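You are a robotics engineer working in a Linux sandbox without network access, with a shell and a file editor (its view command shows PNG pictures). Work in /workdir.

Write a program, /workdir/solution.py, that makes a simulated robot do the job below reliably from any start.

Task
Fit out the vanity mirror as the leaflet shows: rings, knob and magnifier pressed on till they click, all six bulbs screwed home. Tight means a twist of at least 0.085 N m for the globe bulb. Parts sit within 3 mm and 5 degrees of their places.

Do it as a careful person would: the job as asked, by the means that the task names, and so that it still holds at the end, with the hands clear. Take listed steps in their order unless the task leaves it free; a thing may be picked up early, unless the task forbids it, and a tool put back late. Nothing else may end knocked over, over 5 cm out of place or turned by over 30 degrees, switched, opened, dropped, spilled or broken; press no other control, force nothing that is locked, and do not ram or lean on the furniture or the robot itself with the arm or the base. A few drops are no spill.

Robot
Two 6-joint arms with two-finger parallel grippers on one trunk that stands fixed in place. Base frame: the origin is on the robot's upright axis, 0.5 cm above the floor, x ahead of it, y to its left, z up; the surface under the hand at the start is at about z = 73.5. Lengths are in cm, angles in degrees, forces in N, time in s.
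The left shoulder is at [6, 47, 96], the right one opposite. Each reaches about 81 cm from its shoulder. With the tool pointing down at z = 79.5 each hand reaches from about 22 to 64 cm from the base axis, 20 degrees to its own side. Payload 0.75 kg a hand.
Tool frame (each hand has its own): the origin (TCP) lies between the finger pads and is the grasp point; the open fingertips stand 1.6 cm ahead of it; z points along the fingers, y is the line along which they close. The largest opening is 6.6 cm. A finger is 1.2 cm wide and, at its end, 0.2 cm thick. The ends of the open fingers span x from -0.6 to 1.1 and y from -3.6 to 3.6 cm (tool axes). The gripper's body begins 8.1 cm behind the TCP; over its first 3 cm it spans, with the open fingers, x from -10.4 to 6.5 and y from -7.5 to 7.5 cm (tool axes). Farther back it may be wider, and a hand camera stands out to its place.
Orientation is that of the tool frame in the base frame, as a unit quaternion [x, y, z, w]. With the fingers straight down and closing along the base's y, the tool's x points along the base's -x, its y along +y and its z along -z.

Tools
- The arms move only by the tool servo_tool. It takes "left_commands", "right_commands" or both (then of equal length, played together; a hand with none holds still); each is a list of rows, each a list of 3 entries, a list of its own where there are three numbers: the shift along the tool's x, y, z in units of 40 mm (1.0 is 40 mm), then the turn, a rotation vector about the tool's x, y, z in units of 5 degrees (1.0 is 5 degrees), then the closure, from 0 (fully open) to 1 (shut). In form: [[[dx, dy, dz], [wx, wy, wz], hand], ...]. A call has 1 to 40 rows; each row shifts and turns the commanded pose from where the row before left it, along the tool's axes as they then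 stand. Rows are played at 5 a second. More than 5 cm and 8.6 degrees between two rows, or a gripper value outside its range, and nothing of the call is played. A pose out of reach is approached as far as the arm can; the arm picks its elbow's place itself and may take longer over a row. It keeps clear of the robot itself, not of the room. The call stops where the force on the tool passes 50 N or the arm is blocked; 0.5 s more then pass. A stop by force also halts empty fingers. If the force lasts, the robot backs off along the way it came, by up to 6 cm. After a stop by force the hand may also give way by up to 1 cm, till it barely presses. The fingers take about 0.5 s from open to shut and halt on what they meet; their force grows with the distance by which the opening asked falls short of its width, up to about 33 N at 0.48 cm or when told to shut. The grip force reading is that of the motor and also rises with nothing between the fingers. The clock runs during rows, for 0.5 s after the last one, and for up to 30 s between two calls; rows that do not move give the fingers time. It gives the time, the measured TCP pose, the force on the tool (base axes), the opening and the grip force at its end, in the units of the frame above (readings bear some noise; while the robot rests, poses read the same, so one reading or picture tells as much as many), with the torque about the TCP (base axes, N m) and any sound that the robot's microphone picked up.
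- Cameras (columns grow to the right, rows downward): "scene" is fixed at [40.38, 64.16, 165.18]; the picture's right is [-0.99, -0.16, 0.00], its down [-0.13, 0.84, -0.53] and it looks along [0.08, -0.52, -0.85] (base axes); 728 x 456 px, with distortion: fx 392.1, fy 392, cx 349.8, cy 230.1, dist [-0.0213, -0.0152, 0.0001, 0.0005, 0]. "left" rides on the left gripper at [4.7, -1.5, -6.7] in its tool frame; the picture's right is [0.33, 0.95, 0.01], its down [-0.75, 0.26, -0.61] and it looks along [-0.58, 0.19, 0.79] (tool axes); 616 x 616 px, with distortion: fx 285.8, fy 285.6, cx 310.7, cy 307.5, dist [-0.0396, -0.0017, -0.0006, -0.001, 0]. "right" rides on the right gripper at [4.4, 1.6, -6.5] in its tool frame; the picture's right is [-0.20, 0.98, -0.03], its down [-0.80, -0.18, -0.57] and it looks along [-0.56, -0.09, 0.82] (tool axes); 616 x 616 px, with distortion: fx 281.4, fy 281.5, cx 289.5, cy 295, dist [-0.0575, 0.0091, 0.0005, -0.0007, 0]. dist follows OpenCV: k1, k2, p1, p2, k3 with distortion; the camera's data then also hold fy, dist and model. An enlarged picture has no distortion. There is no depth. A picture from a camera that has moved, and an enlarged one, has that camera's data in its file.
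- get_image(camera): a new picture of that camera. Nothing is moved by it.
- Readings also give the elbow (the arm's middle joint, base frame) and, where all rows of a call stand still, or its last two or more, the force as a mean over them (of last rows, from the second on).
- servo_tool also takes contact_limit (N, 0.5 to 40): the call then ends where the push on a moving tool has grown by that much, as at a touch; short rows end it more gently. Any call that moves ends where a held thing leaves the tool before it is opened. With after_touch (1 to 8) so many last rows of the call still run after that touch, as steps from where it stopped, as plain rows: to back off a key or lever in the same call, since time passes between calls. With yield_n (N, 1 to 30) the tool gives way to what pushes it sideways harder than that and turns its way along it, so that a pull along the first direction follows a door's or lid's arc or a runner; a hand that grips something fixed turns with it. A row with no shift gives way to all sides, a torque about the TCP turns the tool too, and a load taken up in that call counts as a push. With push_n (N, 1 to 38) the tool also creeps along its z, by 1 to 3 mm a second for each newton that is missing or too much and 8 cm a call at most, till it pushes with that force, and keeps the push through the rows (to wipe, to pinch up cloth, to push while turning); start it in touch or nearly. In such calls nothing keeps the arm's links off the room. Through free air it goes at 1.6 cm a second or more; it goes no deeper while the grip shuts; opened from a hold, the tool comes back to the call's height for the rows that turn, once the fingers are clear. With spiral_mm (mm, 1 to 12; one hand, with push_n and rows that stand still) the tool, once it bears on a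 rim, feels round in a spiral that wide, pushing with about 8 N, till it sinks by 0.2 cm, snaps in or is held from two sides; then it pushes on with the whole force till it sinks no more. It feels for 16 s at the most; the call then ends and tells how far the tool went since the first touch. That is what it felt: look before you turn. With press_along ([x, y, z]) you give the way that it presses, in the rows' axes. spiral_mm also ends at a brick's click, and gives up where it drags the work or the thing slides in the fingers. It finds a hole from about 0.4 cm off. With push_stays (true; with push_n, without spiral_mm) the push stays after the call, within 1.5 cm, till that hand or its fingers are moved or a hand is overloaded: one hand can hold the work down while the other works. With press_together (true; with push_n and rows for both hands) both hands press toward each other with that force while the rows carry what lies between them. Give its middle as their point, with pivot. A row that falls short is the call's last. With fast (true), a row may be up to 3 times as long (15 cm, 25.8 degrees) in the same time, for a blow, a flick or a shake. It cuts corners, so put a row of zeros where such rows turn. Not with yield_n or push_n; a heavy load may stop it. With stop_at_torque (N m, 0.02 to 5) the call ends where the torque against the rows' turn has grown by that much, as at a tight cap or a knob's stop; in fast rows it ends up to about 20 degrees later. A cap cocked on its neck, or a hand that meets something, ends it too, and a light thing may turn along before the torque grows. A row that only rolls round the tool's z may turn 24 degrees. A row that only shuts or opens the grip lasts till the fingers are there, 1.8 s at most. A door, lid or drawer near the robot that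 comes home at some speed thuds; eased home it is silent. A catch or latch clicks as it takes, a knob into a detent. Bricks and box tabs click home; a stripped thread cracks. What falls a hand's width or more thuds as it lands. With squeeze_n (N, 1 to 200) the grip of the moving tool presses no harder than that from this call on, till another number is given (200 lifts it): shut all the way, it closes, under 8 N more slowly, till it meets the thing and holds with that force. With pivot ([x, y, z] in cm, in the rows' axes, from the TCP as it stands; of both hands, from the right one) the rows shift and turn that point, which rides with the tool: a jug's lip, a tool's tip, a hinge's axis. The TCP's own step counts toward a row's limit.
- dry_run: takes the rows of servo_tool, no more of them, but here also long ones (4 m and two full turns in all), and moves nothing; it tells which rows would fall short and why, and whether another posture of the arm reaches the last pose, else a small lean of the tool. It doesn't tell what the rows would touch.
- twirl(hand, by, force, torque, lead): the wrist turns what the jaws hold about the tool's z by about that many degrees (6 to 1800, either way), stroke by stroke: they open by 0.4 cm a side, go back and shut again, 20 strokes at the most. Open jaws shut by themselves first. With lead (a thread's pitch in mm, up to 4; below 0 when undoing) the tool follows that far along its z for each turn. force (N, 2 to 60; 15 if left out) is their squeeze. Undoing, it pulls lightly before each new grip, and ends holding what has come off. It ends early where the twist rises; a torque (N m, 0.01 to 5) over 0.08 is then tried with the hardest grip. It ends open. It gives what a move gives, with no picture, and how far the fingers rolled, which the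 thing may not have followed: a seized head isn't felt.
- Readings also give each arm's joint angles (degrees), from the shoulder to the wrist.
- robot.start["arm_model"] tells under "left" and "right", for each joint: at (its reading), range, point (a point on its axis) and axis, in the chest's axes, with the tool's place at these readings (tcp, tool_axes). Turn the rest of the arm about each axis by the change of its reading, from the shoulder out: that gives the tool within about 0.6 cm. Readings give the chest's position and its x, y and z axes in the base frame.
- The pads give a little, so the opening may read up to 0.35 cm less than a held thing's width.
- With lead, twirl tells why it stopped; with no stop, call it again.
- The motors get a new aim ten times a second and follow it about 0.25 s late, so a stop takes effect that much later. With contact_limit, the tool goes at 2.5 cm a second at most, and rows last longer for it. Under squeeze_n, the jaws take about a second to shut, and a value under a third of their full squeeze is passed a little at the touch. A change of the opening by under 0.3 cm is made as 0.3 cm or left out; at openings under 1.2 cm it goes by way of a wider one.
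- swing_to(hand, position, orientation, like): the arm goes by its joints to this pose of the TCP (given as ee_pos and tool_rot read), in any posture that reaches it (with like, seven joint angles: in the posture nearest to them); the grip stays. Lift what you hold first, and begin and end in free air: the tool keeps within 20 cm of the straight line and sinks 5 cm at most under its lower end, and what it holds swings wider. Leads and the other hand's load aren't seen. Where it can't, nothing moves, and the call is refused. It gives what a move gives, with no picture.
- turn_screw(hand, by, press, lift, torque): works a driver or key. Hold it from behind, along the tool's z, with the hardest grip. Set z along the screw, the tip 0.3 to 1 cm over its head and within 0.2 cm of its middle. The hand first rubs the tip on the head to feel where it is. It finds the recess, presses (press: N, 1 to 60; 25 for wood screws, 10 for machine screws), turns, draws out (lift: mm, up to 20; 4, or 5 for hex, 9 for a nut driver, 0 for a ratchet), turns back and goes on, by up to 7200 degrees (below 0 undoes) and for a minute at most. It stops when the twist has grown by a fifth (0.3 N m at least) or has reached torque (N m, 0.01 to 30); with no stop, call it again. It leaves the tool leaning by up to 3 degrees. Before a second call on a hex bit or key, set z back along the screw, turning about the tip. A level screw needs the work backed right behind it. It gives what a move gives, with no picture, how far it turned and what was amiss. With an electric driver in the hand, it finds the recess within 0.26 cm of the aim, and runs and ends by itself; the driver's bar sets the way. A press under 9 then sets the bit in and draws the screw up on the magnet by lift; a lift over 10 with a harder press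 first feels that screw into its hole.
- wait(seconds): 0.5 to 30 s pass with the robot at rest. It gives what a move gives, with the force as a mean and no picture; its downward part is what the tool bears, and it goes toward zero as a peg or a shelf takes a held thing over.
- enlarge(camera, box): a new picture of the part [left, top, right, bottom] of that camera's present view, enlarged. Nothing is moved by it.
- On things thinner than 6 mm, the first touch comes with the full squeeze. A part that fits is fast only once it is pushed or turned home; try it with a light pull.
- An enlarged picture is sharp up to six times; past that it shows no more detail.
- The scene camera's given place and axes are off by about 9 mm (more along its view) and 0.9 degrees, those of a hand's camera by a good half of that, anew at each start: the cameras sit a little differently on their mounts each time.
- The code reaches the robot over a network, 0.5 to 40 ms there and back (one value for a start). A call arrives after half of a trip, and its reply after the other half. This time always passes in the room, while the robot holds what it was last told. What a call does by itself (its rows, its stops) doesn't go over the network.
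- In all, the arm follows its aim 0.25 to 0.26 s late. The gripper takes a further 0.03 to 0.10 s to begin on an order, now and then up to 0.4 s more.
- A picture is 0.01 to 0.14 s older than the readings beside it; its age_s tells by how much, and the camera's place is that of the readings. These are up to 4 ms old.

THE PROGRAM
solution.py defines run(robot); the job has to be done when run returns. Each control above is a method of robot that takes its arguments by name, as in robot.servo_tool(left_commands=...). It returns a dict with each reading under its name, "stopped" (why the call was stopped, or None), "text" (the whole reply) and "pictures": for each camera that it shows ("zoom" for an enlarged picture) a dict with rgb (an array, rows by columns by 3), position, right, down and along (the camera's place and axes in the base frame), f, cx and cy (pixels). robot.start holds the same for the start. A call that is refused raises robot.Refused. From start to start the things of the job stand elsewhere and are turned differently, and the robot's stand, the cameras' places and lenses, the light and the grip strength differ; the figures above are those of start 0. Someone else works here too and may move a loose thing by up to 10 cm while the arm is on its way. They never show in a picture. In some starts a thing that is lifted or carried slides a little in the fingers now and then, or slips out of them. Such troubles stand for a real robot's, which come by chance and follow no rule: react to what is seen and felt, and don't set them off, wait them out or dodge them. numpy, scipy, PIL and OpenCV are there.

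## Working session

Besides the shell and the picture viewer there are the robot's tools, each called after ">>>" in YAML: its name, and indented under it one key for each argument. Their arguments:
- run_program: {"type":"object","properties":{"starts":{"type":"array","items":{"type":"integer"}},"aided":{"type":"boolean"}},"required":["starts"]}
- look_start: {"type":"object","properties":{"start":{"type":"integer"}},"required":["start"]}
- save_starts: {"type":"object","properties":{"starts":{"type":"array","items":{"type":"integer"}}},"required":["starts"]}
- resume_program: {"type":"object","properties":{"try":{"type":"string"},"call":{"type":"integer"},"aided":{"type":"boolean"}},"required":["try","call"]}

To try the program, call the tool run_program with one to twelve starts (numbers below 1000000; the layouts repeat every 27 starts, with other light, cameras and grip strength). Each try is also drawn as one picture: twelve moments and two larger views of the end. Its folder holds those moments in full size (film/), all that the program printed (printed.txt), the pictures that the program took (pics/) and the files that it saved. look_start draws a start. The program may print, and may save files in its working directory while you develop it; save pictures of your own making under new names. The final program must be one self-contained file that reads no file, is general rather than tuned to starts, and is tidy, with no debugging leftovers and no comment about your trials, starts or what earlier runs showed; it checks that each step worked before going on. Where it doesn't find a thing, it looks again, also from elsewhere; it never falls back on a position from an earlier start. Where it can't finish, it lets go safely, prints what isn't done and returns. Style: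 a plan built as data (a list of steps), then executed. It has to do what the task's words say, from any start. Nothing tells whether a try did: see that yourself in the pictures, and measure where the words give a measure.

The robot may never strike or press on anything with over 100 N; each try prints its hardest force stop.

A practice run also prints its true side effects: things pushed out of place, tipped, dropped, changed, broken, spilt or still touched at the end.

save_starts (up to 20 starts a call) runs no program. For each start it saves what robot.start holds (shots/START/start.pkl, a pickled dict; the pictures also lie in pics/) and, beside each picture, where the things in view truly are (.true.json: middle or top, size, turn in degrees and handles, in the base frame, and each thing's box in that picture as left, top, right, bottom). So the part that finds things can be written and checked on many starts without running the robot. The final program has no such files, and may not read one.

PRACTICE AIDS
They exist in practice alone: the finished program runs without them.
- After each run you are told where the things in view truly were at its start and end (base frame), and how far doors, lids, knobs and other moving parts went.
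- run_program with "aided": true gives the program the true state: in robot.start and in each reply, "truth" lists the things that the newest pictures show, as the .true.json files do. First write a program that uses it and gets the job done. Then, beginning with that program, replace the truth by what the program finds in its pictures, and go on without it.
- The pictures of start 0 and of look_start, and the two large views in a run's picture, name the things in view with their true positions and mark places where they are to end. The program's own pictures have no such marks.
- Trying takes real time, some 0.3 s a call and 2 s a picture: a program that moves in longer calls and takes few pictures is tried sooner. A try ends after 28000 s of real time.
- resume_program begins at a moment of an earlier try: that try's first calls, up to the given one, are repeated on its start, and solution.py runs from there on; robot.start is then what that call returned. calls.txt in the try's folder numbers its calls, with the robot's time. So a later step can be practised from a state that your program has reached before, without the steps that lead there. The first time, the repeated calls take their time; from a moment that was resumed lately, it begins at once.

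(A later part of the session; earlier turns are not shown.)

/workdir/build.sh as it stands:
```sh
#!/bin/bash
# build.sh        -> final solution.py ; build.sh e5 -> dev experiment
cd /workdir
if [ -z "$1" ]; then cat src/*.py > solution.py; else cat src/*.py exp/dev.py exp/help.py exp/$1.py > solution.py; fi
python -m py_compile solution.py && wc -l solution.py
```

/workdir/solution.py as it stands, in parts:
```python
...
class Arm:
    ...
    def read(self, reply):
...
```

```bash
cd /workdir; cat src/a_base.py src/g_bench.py
```

```text
"""Fits out the vanity mirror: knob and magnifier, six trim rings, six bulbs.

Lengths are in cm, angles in degrees, forces in N. The hand cameras follow the mirror's edges to learn how
far each arm truly is from its readings, and every part is measured in the fingers before it is put on.
"""
import contextlib
import copy
import functools
import itertools
import math
from dataclasses import dataclass, replace

import cv2
import numpy as np
from scipy.spatial.transform import Rotation

# ---------------------------------------------------------------- geometry

SIDE = {"left": -1.0, "right": 1.0}
UPPER_ARM, ELBOW_OFFSET, FOREARM, HAND = 30.585, 11.227, 30.0, 19.97
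TOOL_AXES = np.array([[0.0, 0.0, 1.0], [0.0, 1.0, 0.0], [-1.0, 0.0, 0.0]])
X, Y, Z = np.eye(3)


class Trouble(Exception):
    """A step did not work as planned."""


def norm(v):
    return float(np.linalg.norm(v))


def unit(v):
    return np.asarray(v, float) / max(norm(v), 1e-9)


def units(vectors):
    return vectors / (np.linalg.norm(vectors, axis=-1, keepdims=True) + 1e-9)


def flat(v):
    return np.array([v[0], v[1], 0.0])


def heading(v):
    return math.degrees(math.atan2(v[1], v[0]))


def ramp(values, low, high):
    return np.clip((values - low) / (high - low), 0.0, 1.0)


def leading(flags):
    """How many of these flags are true before the first that isn't."""
    return int(np.argmin(np.r_[flags, False]))


def combinations(*ranges):
    return [values.ravel().astype(float) for values in np.meshgrid(*ranges, indexing="ij")]


def angle_between(a, b):
    return math.degrees(math.acos(np.clip(unit(a) @ unit(b), -1.0, 1.0)))


def turn(vector):
    """Rotation matrix of a rotation vector in degrees."""
    return cv2.Rodrigues(np.radians(np.asarray(vector, float)))[0]


def spin(axis, angles):
    """Rotation matrices about one axis, for an angle or an array of them."""
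    cross, angles = np.cross(np.eye(3), axis), np.radians(angles)[..., None, None]
    return np.eye(3) + np.sin(angles) * cross + (1.0 - np.cos(angles)) * (cross @ cross)


def turn_of(matrix):
    return Rotation.from_matrix(matrix).as_rotvec(degrees=True)


def turn_between(a, b):
    return turn(unit(np.cross(a, b)) * angle_between(a, b))


@dataclass
class Pose:
    """A rotation and a position, or equally shaped arrays of them."""
    R: np.ndarray
    p: np.ndarray

    def __matmul__(self, other):
        return Pose(self.R @ other.R, (self.R @ other.p[..., None])[..., 0] + self.p)

    def __call__(self, points):
        points = np.asarray(points, float)
        return points @ self.R.swapaxes(-1, -2) + (self.p if points.ndim == 1 else self.p[..., None, :])

    def __getitem__(self, index):
        return Pose(self.R[index], self.p[index])

    def inverse(self):
        return Pose(self.R.T, -self.R.T @ self.p)

    def shifted(self, by):
        return Pose(self.R, self.p + by)

    def nudged(self, step):
        """Shifted by step[:3] and turned about its own origin by step[3:]."""
        return Pose(turn(step[3:]) @ self.R, self.p + step[:3])

    def step_to(self, other):
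        return np.r_[other.p - self.p, turn_of(other.R @ self.R.T)]


def upright(position, yaw=0.0):
    rotation = spin(Z, yaw)
    return Pose(rotation, position + np.zeros(rotation.shape[:-1]))


def shoulder(hand):
    return np.array([6.0, -47.0 * SIDE[hand], 96.0])


def links(hand, q):
    """Tool pose, and a point on and the direction of each joint's axis."""
    s, root = SIDE[hand], shoulder(hand)
    waist = turn(Z * s * q[0])
    elbow = root + waist @ turn(Y * (q[1] + ELBOW_OFFSET)) @ (Z * UPPER_ARM)
    forearm = waist @ turn(Y * (q[1] + q[2] - 90.0))
    wrist = elbow + forearm[:, 0] * FOREARM
    rolled = forearm @ turn(X * s * q[3])
    flange = rolled @ turn(Y * q[4]) @ turn(X * s * q[5])
    points = np.array([root, root, elbow, wrist, wrist, wrist])
    axes = np.array([s * Z, waist[:, 1], waist[:, 1], s * forearm[:, 0], rolled[:, 1], s * flange[:, 0]])
    return Pose(flange @ TOOL_AXES, wrist + flange[:, 0] * HAND), points, axes


def forward(hand, q):
    return links(hand, q)[0]


def jacobian(hand, q):
    """Tool shift and turn for one degree of each joint."""
    tool, points, axes = links(hand, q)
    return np.c_[np.radians(np.cross(axes, tool.p - points)), axes].T


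def inverse(hand, tool):
    """Joint angles of tool poses, with the wrist bent the positive way; NaN where out of reach."""
    s = SIDE[hand]
    wrist = tool.p - tool.R[..., 2] * HAND - shoulder(hand)
    span = np.linalg.norm(wrist, axis=-1)
    span = np.where((span > 12.0) & (span < UPPER_ARM + FOREARM - 0.02), span, np.nan)
    waist, rise = np.arctan2(wrist[..., 1], wrist[..., 0]), np.arcsin(wrist[..., 2] / span)
    upper = np.arccos((UPPER_ARM ** 2 + span ** 2 - FOREARM ** 2) / (2 * UPPER_ARM * span))
    fore = np.arccos((FOREARM ** 2 + span ** 2 - UPPER_ARM ** 2) / (2 * FOREARM * span))
    lift, pitch = np.pi / 2 - rise - upper - np.radians(ELBOW_OFFSET), fore - rise
    rest = spin(Y, -np.degrees(pitch)) @ spin(Z, -np.degrees(waist)) @ tool.R @ TOOL_AXES.T
    bend = np.arccos(np.clip(rest[..., 0, 0], -1.0, 1.0))
    roll, twist = np.arctan2(rest[..., 1, 0], -rest[..., 2, 0]), np.arctan2(rest[..., 0, 1], rest[..., 0, 2])
    return np.degrees(np.stack([s * waist, lift, pitch + np.pi / 2 - lift, s * roll, bend, s * twist], -1))


def leaning(position, toward, lean, roll=0.0):
    """A tool pose that points down and by `lean` toward the heading `toward`. With no roll about its z
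    the fingers close level and the camera is on the under side."""
    rotation = spin(Z, toward) @ spin(Y, 90.0 - lean) @ TOOL_AXES @ spin(Z, roll)
    return Pose(rotation, position + np.zeros(rotation.shape[:-1]))


def outward(hand, position):
    return heading(np.asarray(position) - shoulder(hand))


def radius(hand, position):
    return norm(flat(np.asarray(position) - shoulder(hand)))


# ---------------------------------------------------------------- the bench

PLATFORM = np.transpose(combinations((-20.0, 19.5), (-62.0, 62.0), (83.5,)))
RACK_TOP = np.transpose(combinations((-6.3, 6.3), (-9.8, 9.8), (2.1,)))
# The leaflet's frame lies in the middle of its front foot; it leans back along x.
LEAFLET_LAYERS = [np.transpose(combinations((0.365 * (top - 2.0) - 0.8, 21.0), (-22.0, 22.0), (top,)))
                  for top in np.arange(2.0, 29.0, 2.0)]
SWEEP = [posture + WAIST * waist for posture, waists in
         ((TUCKED, (45, -10)), (FOLDED, (0, 30, 60)), (STRETCHED, (60, 45, 30, 15, 0))) for waist in waists]
OTHER_VIEWPOINTS = np.array([[0, 0, 0, 0, 0, 0], [7, -6, 8, 0, 0, 25], [-8, 4, -6, 0, -6, -25]])
# How far the mirror can believably have shifted and turned between two looks.
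MIRROR_STRAY = np.array([12.0, 12.0, 1.0, 2.0, 2.0, 40.0])


@dataclass(eq=False)
class Part:
    kind: Kind
    pose: Pose

    def solids(self):
        if self.kind is not BULB:
            return [self.pose(self.kind.body)]
        return [self.pose.p + circle(radius, height, 24) for radius, height in ((2.0, 0.9), (1.75, 1.5), (1.3, 2.0))]

    def base(self, girth=1.0):
        return [self.pose(points * [girth, girth, 1.0]) for points in (NECK, THREAD) if self.kind is BULB]

    def outside(self):
        return [self.pose(self.kind.body)] + self.base()


@dataclass(eq=False)
class Step:
    """One part to be fitted: `placed` once it is on its peg or socket, `askew` if it has to come off again,
    `done` once it is fast."""
    kind: Kind
    seat: np.ndarray
    placed: bool = False
    done: bool = False
    askew: bool = False


def cells_of(points, cell=CELL):
    return np.round((np.asarray(points)[..., :2] - CHART_CORNER) / cell).astype(np.int32)


def paint(chart, points, value, cell=CELL):
    """Fills the convex outline of these points in a chart."""
    cv2.fillConvexPoly(chart, cv2.convexHull(cells_of(points, cell)[:, ::-1].copy()), float(value))


def disc(radius):
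    return cv2.getStructuringElement(cv2.MORPH_ELLIPSE, (2 * round(radius) + 1,) * 2)


class Terrain:
    """The height of everything on the table, widened by each of some margins."""

    FINE, MARGINS, PRICES = CELL / 2.0, (0.25, 0.75, 1.25, 2.0), (np.inf, 6.0, 2.0, 0.7)

    def __init__(self, table, solids):
        heights = np.full(2 * np.array(CHART_SIZE), table, np.float32)
        for points in sorted(solids, key=lambda points: points[:, 2].max()):
            paint(heights, points, points[:, 2].max(), self.FINE)
        self.layers = np.dstack([cv2.dilate(heights, disc(margin / self.FINE)) for margin in self.MARGINS])

    def gaps(self, points):
        """How far each point is above each layer."""
        cells = np.clip(cells_of(points, self.FINE), 0, np.array(self.layers.shape[:2]) - 1)
        return points[..., 2:] - self.layers[cells[..., 0], cells[..., 1]]

    def cramp(self, tools, opening):
        """A price for how near the gripper comes to things at each tool pose; infinite if it would touch."""
        near = np.any(self.gaps(tools(finger_points(opening))) < 0.0, axis=-2)
        near |= np.any(self.gaps(tools(GRIPPER_BODY)) < self.MARGINS, axis=-2)
        return np.where(near, self.PRICES, 0.0).max(-1)

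    def hazard(self, way):
        """A price for how near to things a body passes, given its points at each stage of its way."""
        return np.sum(np.maximum(1.5 - self.gaps(way).min(1), 0.0) @ [10.0, 3.0, 1.0, 0.5])


class Bench:
    """The two arms and what they have seen of the table."""

    def __init__(self, robot):
        self.calibration = Calibration()
        self.arms = [Arm(robot, hand, self.calibration) for hand in SIDE]
        self.plan, self.loose, self.missed, self.setbacks = [], [], [], 0
        self.rack = self.leaflet = self.on_table = self.mirror_at_first = None

    @property
    def mirror(self):
        return self.calibration.mirror()

    @property
    def table(self):
        return self.mirror.p[2] - PLATE_HEIGHT

    @property
    def clicked(self):
        return any(arm.clicked for arm in self.arms)

    def mounted(self, plan=None):
        return [Part(step.kind, self.mirror @ upright(step.seat + Z * self.height_of(step)))
                for step in plan or self.plan if step.placed]

    @staticmethod
    def height_of(step):
        return SCREWED_HOME if step.kind is BULB and step.done else step.kind.resting

    def terrain(self, without=None, plan=None, headroom=0.2):
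        """The terrain as it is, or with another plan. Of the part `without`, which is to be gripped, only the
        core of a bulb's base counts."""
        things = [self.mirror(SOCKET_BODY + socket) for socket in SOCKETS]
        things += [self.mirror(peg + circle(0.5, PEG_HEIGHT)) for peg in (THIN_PEG, THICK_PEG)]
        for part in self.loose + self.mounted(plan):
            things += part.base(0.6) if part is without else part.base() + part.solids()
        things += [self.rack(RACK_TOP)] if self.rack else []
        things += [self.leaflet(layer) for layer in LEAFLET_LAYERS] if self.leaflet else []
        return Terrain(self.table, [PLATFORM, self.mirror(PLATE_TOP)] + [points + Z * headroom for points in things])

    def terrain_before(self, step):
        return self.terrain(plan=[other for other in self.plan if other is not step])

    def supports(self):
        """A chart of the heights on which a part can lie."""
        heights = np.full(CHART_SIZE, self.table)
        for points in ([self.rack(RACK_TOP)] if self.rack else []) + [self.mirror(PLATE_TOP)]:
            paint(heights, points, points[0, 2])
        return heights

    # ------------------------------------------------------------ following the mirror

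    def mirror_contours(self, view, pose):
        contours = plate_contours(view, pose)
        placed = [step for step in self.plan if step.placed]
        for socket in SOCKETS:
            if not any(step.seat is socket for step in placed):
                contours += outline(view, pose, SOCKET_BODY + socket, BLUE)
        for step in placed:
            if step.kind is RING:
                contours += outline(view, pose, RING_BODY + step.seat, ANY_CHANGE, 0.6)
            elif step.kind is not BULB:
                contours += outline(view, pose, step.kind.body + step.seat, BLUE)
        return contours

    def hide(self, view, held=None):
        """Places a view and marks in it what stands in front of the mirror."""
        view.place()
        for part in self.loose + self.mounted():
            if part.kind is BULB:
                view.cover(part.pose(GLOBE), 4)
                view.cover(part.pose(np.r_[NECK, THREAD]) if part in self.loose else part.pose(NECK))
        if held is not None:
            for points in held.outside():
                view.cover(points, 6)

    def follow_mirror(self, view, held=None):
        """Fits the mirror to a view, searching ever more widely, and learns from it. Tells whether it was found."""
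        self.hide(view, held)
        expected, shape = self.mirror, self.mirror_contours
        doubt = self.calibration.expectation(view.arm.hand, view.q)
        deviation = math.sqrt(doubt[0, 0] + doubt[1, 1])
        loose = 9.0 * doubt + spread(1.0, 1.0, 0.0, 0.0, 0.0, 4.0)
        start = best_shift(view, shape, expected, [X, Y], np.clip(3.0 * deviation, 0.3, 2.5))
        fit = fit_pose(view, shape, expected, 9.0 * doubt, (8, 6, 4, 3, 2, 2), start)
        if fit.support < 0.75:
            turned = [expected @ upright(np.zeros(3), yaw) for yaw in (0, -3, 3)]
            starts = [best_shift(view, shape, pose, [X, Y], 2.0, 3.0) for pose in turned]
            fits = [fit_pose(view, shape, expected, loose, (18, 14, 10, 8, 6, 4, 3, 2, 2), start) for start in starts]
            fit = max([fit] + fits, key=lambda other: other.support * (other.matches > 80) + 0.1 * (other is fit))
        if fit.support < 0.6:
            fit = search_mirror(view, shape, expected.p[2], loose)
            fit.support *= fit.matches > 220
        miss = expected.step_to(fit.pose)
        if fit.support < 0.6 or fit.matches < 25 or np.any(np.abs(miss) > MIRROR_STRAY + 4.0 * np.sqrt(np.diag(doubt))):
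            return False
        self.calibration.loosen_mirror(2.0 * max(norm(miss[:2]) - 3.0 * deviation, 0.0),
                                       2.0 * max(abs(miss[5]) - 3.0 * math.sqrt(doubt[5, 5]), 0.0))
        self.calibration.learn(view.arm.hand, view.q, fit)
        view.place()
        return True

    def faces_mirror(self, view):
        return look_up(view, self.mirror(box_points((-13.0, 13.0), (-11.0, 11.0), (0.0, 0.0))), 55.0)[1].mean() > 0.5

    def blindness(self, arm, tools):
        """A price for how few of the mirror's corners and sockets the camera faces at each of these tool poses."""
        cameras = tools @ arm.mount
        rays = (self.mirror(np.r_[PLATE_TOP, GLASS_CORNERS, SOCKETS]) - cameras.p[..., None, :]) @ cameras.R
        return 2.0 * ramp(np.sum(np.abs(rays[..., :2]).max(-1) < 0.9 * rays[..., 2], axis=-1), 8.0, 1.0)

    # ------------------------------------------------------------ looking over the table

    def sweep(self, arm):
        views = []
        for posture in SWEEP:
            arm.swing(posture + OTHER_VIEWPOINTS[max(self.setbacks - 1, 0) % len(OTHER_VIEWPOINTS)])
            views.append(arm.look())
        arm.swing(HOME)
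        return views

    def get_to_know(self):
        """Finds the mirror, calibrates each arm on it and takes stock of the table."""
        self.calibration.forget()
        self.setbacks += 1
        self.loose, views = [], []
        for arm in self.arms:
            arm.jump(HOME)
        for arm in self.arms:
            own = self.sweep(arm)
            if arm.find_mount(own) < 0.5:
                raise Trouble(f"the {arm.hand} camera does not show its fingers")
            for view in own:
                view.place()
            arm.palette = Palette(own)
            views += own
        self.find_mirror(views)
        for arm in self.arms:
            for back, height, lean, roll in ((14.0, 13.0, 0.0, 50.0), (14.0, 13.0, 0.0, -50.0), (8.0, 12.0, 30.0, 0.0)):
                toward = outward(arm.hand, self.mirror.p)
                pose = leaning(upright(self.mirror.p, toward)([-back, 0.0, height]), toward, lean, roll)
                if np.isfinite(arm.strain(pose)):
                    arm.swing(arm.joints(pose))
                    self.follow_mirror(arm.look())
            arm.swing(HOME)
        self.mirror_at_first = self.mirror
        self.take_stock(views)
        if 2 * len(self.loose) < sum(count for _, count in PARTS):
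            raise Trouble("most of the parts are nowhere to be seen")

    def find_mirror(self, views):
        height, fits = USUAL_TABLE + PLATE_HEIGHT, []
        for view in views:
            view.place()
            fits.append(search_mirror(view, self.mirror_contours, height, spread([1.5] * 3, [4.0] * 3)))
        merits = [fit.matches * (fit.support > 0.7) for fit in fits]
        if max(merits) < 180:
            raise Trouble("the mirror is nowhere to be seen")
        best = fits[np.argmax(merits)].pose
        self.calibration.place_mirror(upright([*best.p[:2], height], heading(best.R[:, 0])), [3.0, 3.0, 0.8, 6.0])
        for k in np.argsort(merits)[::-1]:
            if merits[k] >= 180:
                self.follow_mirror(views[k])

    def survey(self):
        """Looks over the whole table again, starting with both arms at home."""
        self.loose, views = [], [view for arm in self.arms for view in self.sweep(arm)]
        self.calibration.loosen_mirror(0.3, 1.0)
        for view in views:
            if self.faces_mirror(view):
                self.follow_mirror(view)
        self.take_stock(views)

    def take_stock(self, views):
        """Finds the table's outline, the leaflet, the rack and the parts that are not yet fast."""
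        self.loose = []
        for view in views:
            self.hide(view)
        for arm in self.arms:
            frame = self.mirror(np.concatenate([segment([x, -12.5, 0.0], [x, 12.5, 0.0], 20) for x in (-14.2, 14.2)]))
            arm.palette.learn_white(colours_at([view for view in views if view.arm is arm], frame))
        self.rack, green = self.find_rack(views), chart_of(views, self.table, greenish) > 0.3
        patches = cv2.morphologyEx(np.uint8(green), cv2.MORPH_OPEN, disc(2))
        _, labels, stats, _ = cv2.connectedComponentsWithStats(patches)
        large = 1 + np.flatnonzero(stats[1:, cv2.CC_STAT_AREA] > 600)
        self.on_table = np.zeros(CHART_SIZE, np.uint8)
        paint(self.on_table, np.r_[CHART[np.isin(labels, large)], self.mirror(PLATE_TOP)[:, :2]], 1)
        self.leaflet = self.find_leaflet(views)
        for step in self.plan:
            step.placed = step.done or self.sits_on_seat(step, views)
            if step.placed and step.askew:
                step.placed = False
                self.loose.append(Part(step.kind, self.mirror @ upright(step.seat + 0.5 * Z)))
                self.missed.append(self.loose[-1])
        searched = cv2.dilate(self.on_table, disc(2))
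        seats = [self.mirror(socket + circle(2.0, 0.0)) for socket in SOCKETS]
        for points in seats + [part.solids()[0] for part in self.mounted()]:
            paint(searched, points, 0)
        for view in views:
            self.hide(view)
            if self.leaflet:
                view.cover(self.leaflet(np.r_[LEAFLET_LAYERS[0] * [1, 1, 0] + X, LEAFLET_LAYERS[-1][:2]]))
        self.find_parts(views, searched > 0)

    def find_rack(self, views):
        place, match = best_place(chart_of(views, self.table + 2.1, golden), RACK_PATCHES, range(0, 180, 2), self.table)
        return place if match > 0.5 else None

    def find_leaflet(self, views):
        for view in views:
            view.cover(self.mirror(np.r_[PLATE_TOP, PLATE_TOP - Z * PLATE_HEIGHT]), 5)
        chart = -chart_of(views, self.table, greenish) * cv2.erode(self.on_table, disc(3))
        place, match = best_place(chart, LEAFLET_PATCHES, range(-40, 41, 2), self.table)
        return place if match > 0.3 else None

    def sits_on_seat(self, step, views):
        for view in views:
            view.place()
        kind, marks = step.kind, []
        pose = self.mirror @ upright(step.seat + Z * (kind.resting - 0.4 * (kind is BULB)))
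        shape = globe_contours if kind is BULB else kind.contours
        for view in nearest_views(views, pose.p)[:3]:
            if kind is RING:
                tones = view.arm.palette.tones(look_up(view, pose(circle(1.75, 1.1)))[0])
                marks.append(0.8 * np.mean(golden(*tones) + 1.0 - whitish(*tones)))
            else:
                start = best_shift(view, shape, pose, [Z, np.zeros(3)], 0.5, 1.0)
                marks.append(fit_pose(view, shape, start, spread([0.15] * 3, [0.1] * 3), (3, 2, 2)).support)
        return np.mean(marks) > (0.5 if step.placed else 0.62) if marks else step.placed

    def misses_at(self, kind, position):
        return sum(part.kind is kind and norm(part.pose.p - position) < 1.5 for part in self.missed)

    def find_parts(self, views, searched):
        """Takes the likeliest place of any kind of part that is still wanted, again and again. The more
        setbacks there were, the fainter a sign will do, but not where a close look has twice shown nothing."""
        leniency = 1.0 - 0.1 * max(self.setbacks - 2, 0)
        wanted = {kind: count - sum(part.kind is kind for part in self.loose + self.mounted()) for kind, count in PARTS}
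        supports = self.supports()
        evidence = {kind: evidence_of(kind, views, supports, searched) * np.where(supports > self.table, 0.8, 1.0)
                    for kind in wanted if wanted[kind]}
        while any(wanted.values()):
            kind = max((kind for kind in wanted if wanted[kind]), key=lambda kind: evidence[kind].max())
            cell = np.unravel_index(evidence[kind].argmax(), CHART_SIZE)
            if evidence[kind][cell] < 0.35 * leniency:
                break
            pose = upright(np.r_[CHART[cell], supports[cell] + kind.lying])
            clearness = evidence[kind][cell] * distinctness(kind, nearest_views(views, pose.p), pose)
            if clearness < kind.distinctness * leniency ** 2 or self.misses_at(kind, pose.p) > 1:
                evidence[kind][np.linalg.norm(chart_points(supports + kind.lying) - pose.p, axis=-1) < 1.7] = 0.0
                continue
            self.loose.append(Part(kind, self.lie_of_bulb(views, pose.p) if kind is BULB else pose))
            wanted[kind] -= 1
            for other, chart in evidence.items():
                paint(chart, pose(circle(0.85 * (kind.radius + other.radius), 0.0)), 0.0)

    def support_under(self, points):
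        cells = np.clip(cells_of(points), 0, np.array(CHART_SIZE) - 1)
        return self.supports()[cells[..., 0], cells[..., 1]]

    def lie_of_bulb(self, views, position, before=None):
        """The pose of a bulb whose globe is about here, by where the nearest views show its base."""
        views = nearest_views(views, position)
        if before is None:
            position = globe_centre(views, globe_centre(views, position))
        floor = self.support_under(position)
        if self.table < floor < self.mirror.p[2] and position[2] - floor > 2.55:
            return upright(position)
        poses = bulb_at(position, *combinations(range(0, 360, 8), (30.0, 54.0, LYING_TILT, 102.0)))
        threads = poses(THREAD[::6])
        scores = -0.1 * ramp(np.abs((threads[..., 2] - self.support_under(threads)).min(1) - 0.3), 0.5, 1.2)
        if before is not None:
            scores += 0.25 * (poses.R[:, :, 2] @ before.R[:, 2] > 0.97)
        for view in views:
            centre = fit_pose(view, globe_contours, upright(position), spread([0.3] * 3, [0.1] * 3), (5, 3, 2)).pose.p
            scores += base_scores(view, poses.shifted(centre - position)) / len(views)
        return poses[scores.argmax()]
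```

```bash
cd /workdir && ./build.sh && (python -m pyflakes solution.py 2>&1 | head; awk 'length>120' solution.py | wc -l; grep -n -i -E "print\(|open\(|imwrite|pickle|truth|debug|trial|TODO|start [0-9]|\brun [0-9]" solution.py; python - <<'E'
import ast,re,collections
s=open('/workdir/solution.py').read(); t=ast.parse(s)
names=set()
for n in ast.walk(t):
    if isinstance(n,(ast.FunctionDef,ast.ClassDef)): names.add(n.name)
    if isinstance(n,ast.Name) and isinstance(n.ctx,ast.Store) and n.id.isupper(): names.add(n.id)
    if isinstance(n,ast.Attribute) and isinstance(n.ctx,ast.Store): names.add(n.attr)
    if isinstance(n,(ast.Import,ast.ImportFrom)): names|={a.asname or a.name for a in n.names}
print([n for n in names if len(re.findall(r'\b'+n+r'\b',s))<2])
E
grep -n "#" solution.py | grep -v "# ---")
```

```text
2239 solution.py
python3.13: No module named pyflakes
0
382:        def misses(trial):
383:            return np.sum((view.project(prior.nudged(trial)(points)) - edges) * normals, axis=1)
2212:        print(f"Setback: {trouble}")
2228:        print("Not done: nothing was fitted.")
2239:    print(f"Not done: {', '.join(undone)}." if undone else "The mirror is fitted out.")
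['__getitem__', '__matmul__', '__call__']
404:# The mirror's frame lies in the middle of its top face; the pegs are on the side of negative y.
465:# The frame of a ring, the knob or the magnifier lies in the middle of its under side.
494:# A bulb's frame lies in the middle of its globe, with the thread along negative z.
540:# The gripper's rail, its bracket, its linkage, the camera and the wrist.
908:# Rectangles (left, near, right, far, weight) in a thing's own frame; each is laid over those before it.
1159:# The leaflet's frame lies in the middle of its front foot; it leans back along x.
1165:# How far the mirror can believably have shifted and turned between two looks.
1523:# How much nearer to the fingertips a part is taken, how much room is kept over other things, and the price.
```

```bash
cd /workdir && cp solution.py bak/solution_ctx14a.py && md5sum solution.py; df -h /workdir | tail -1
```

```text
17d4279d8d785ea1f860a9a87eb2457b  solution.py
/dev/vda        252G   27G   55G  33% /
```

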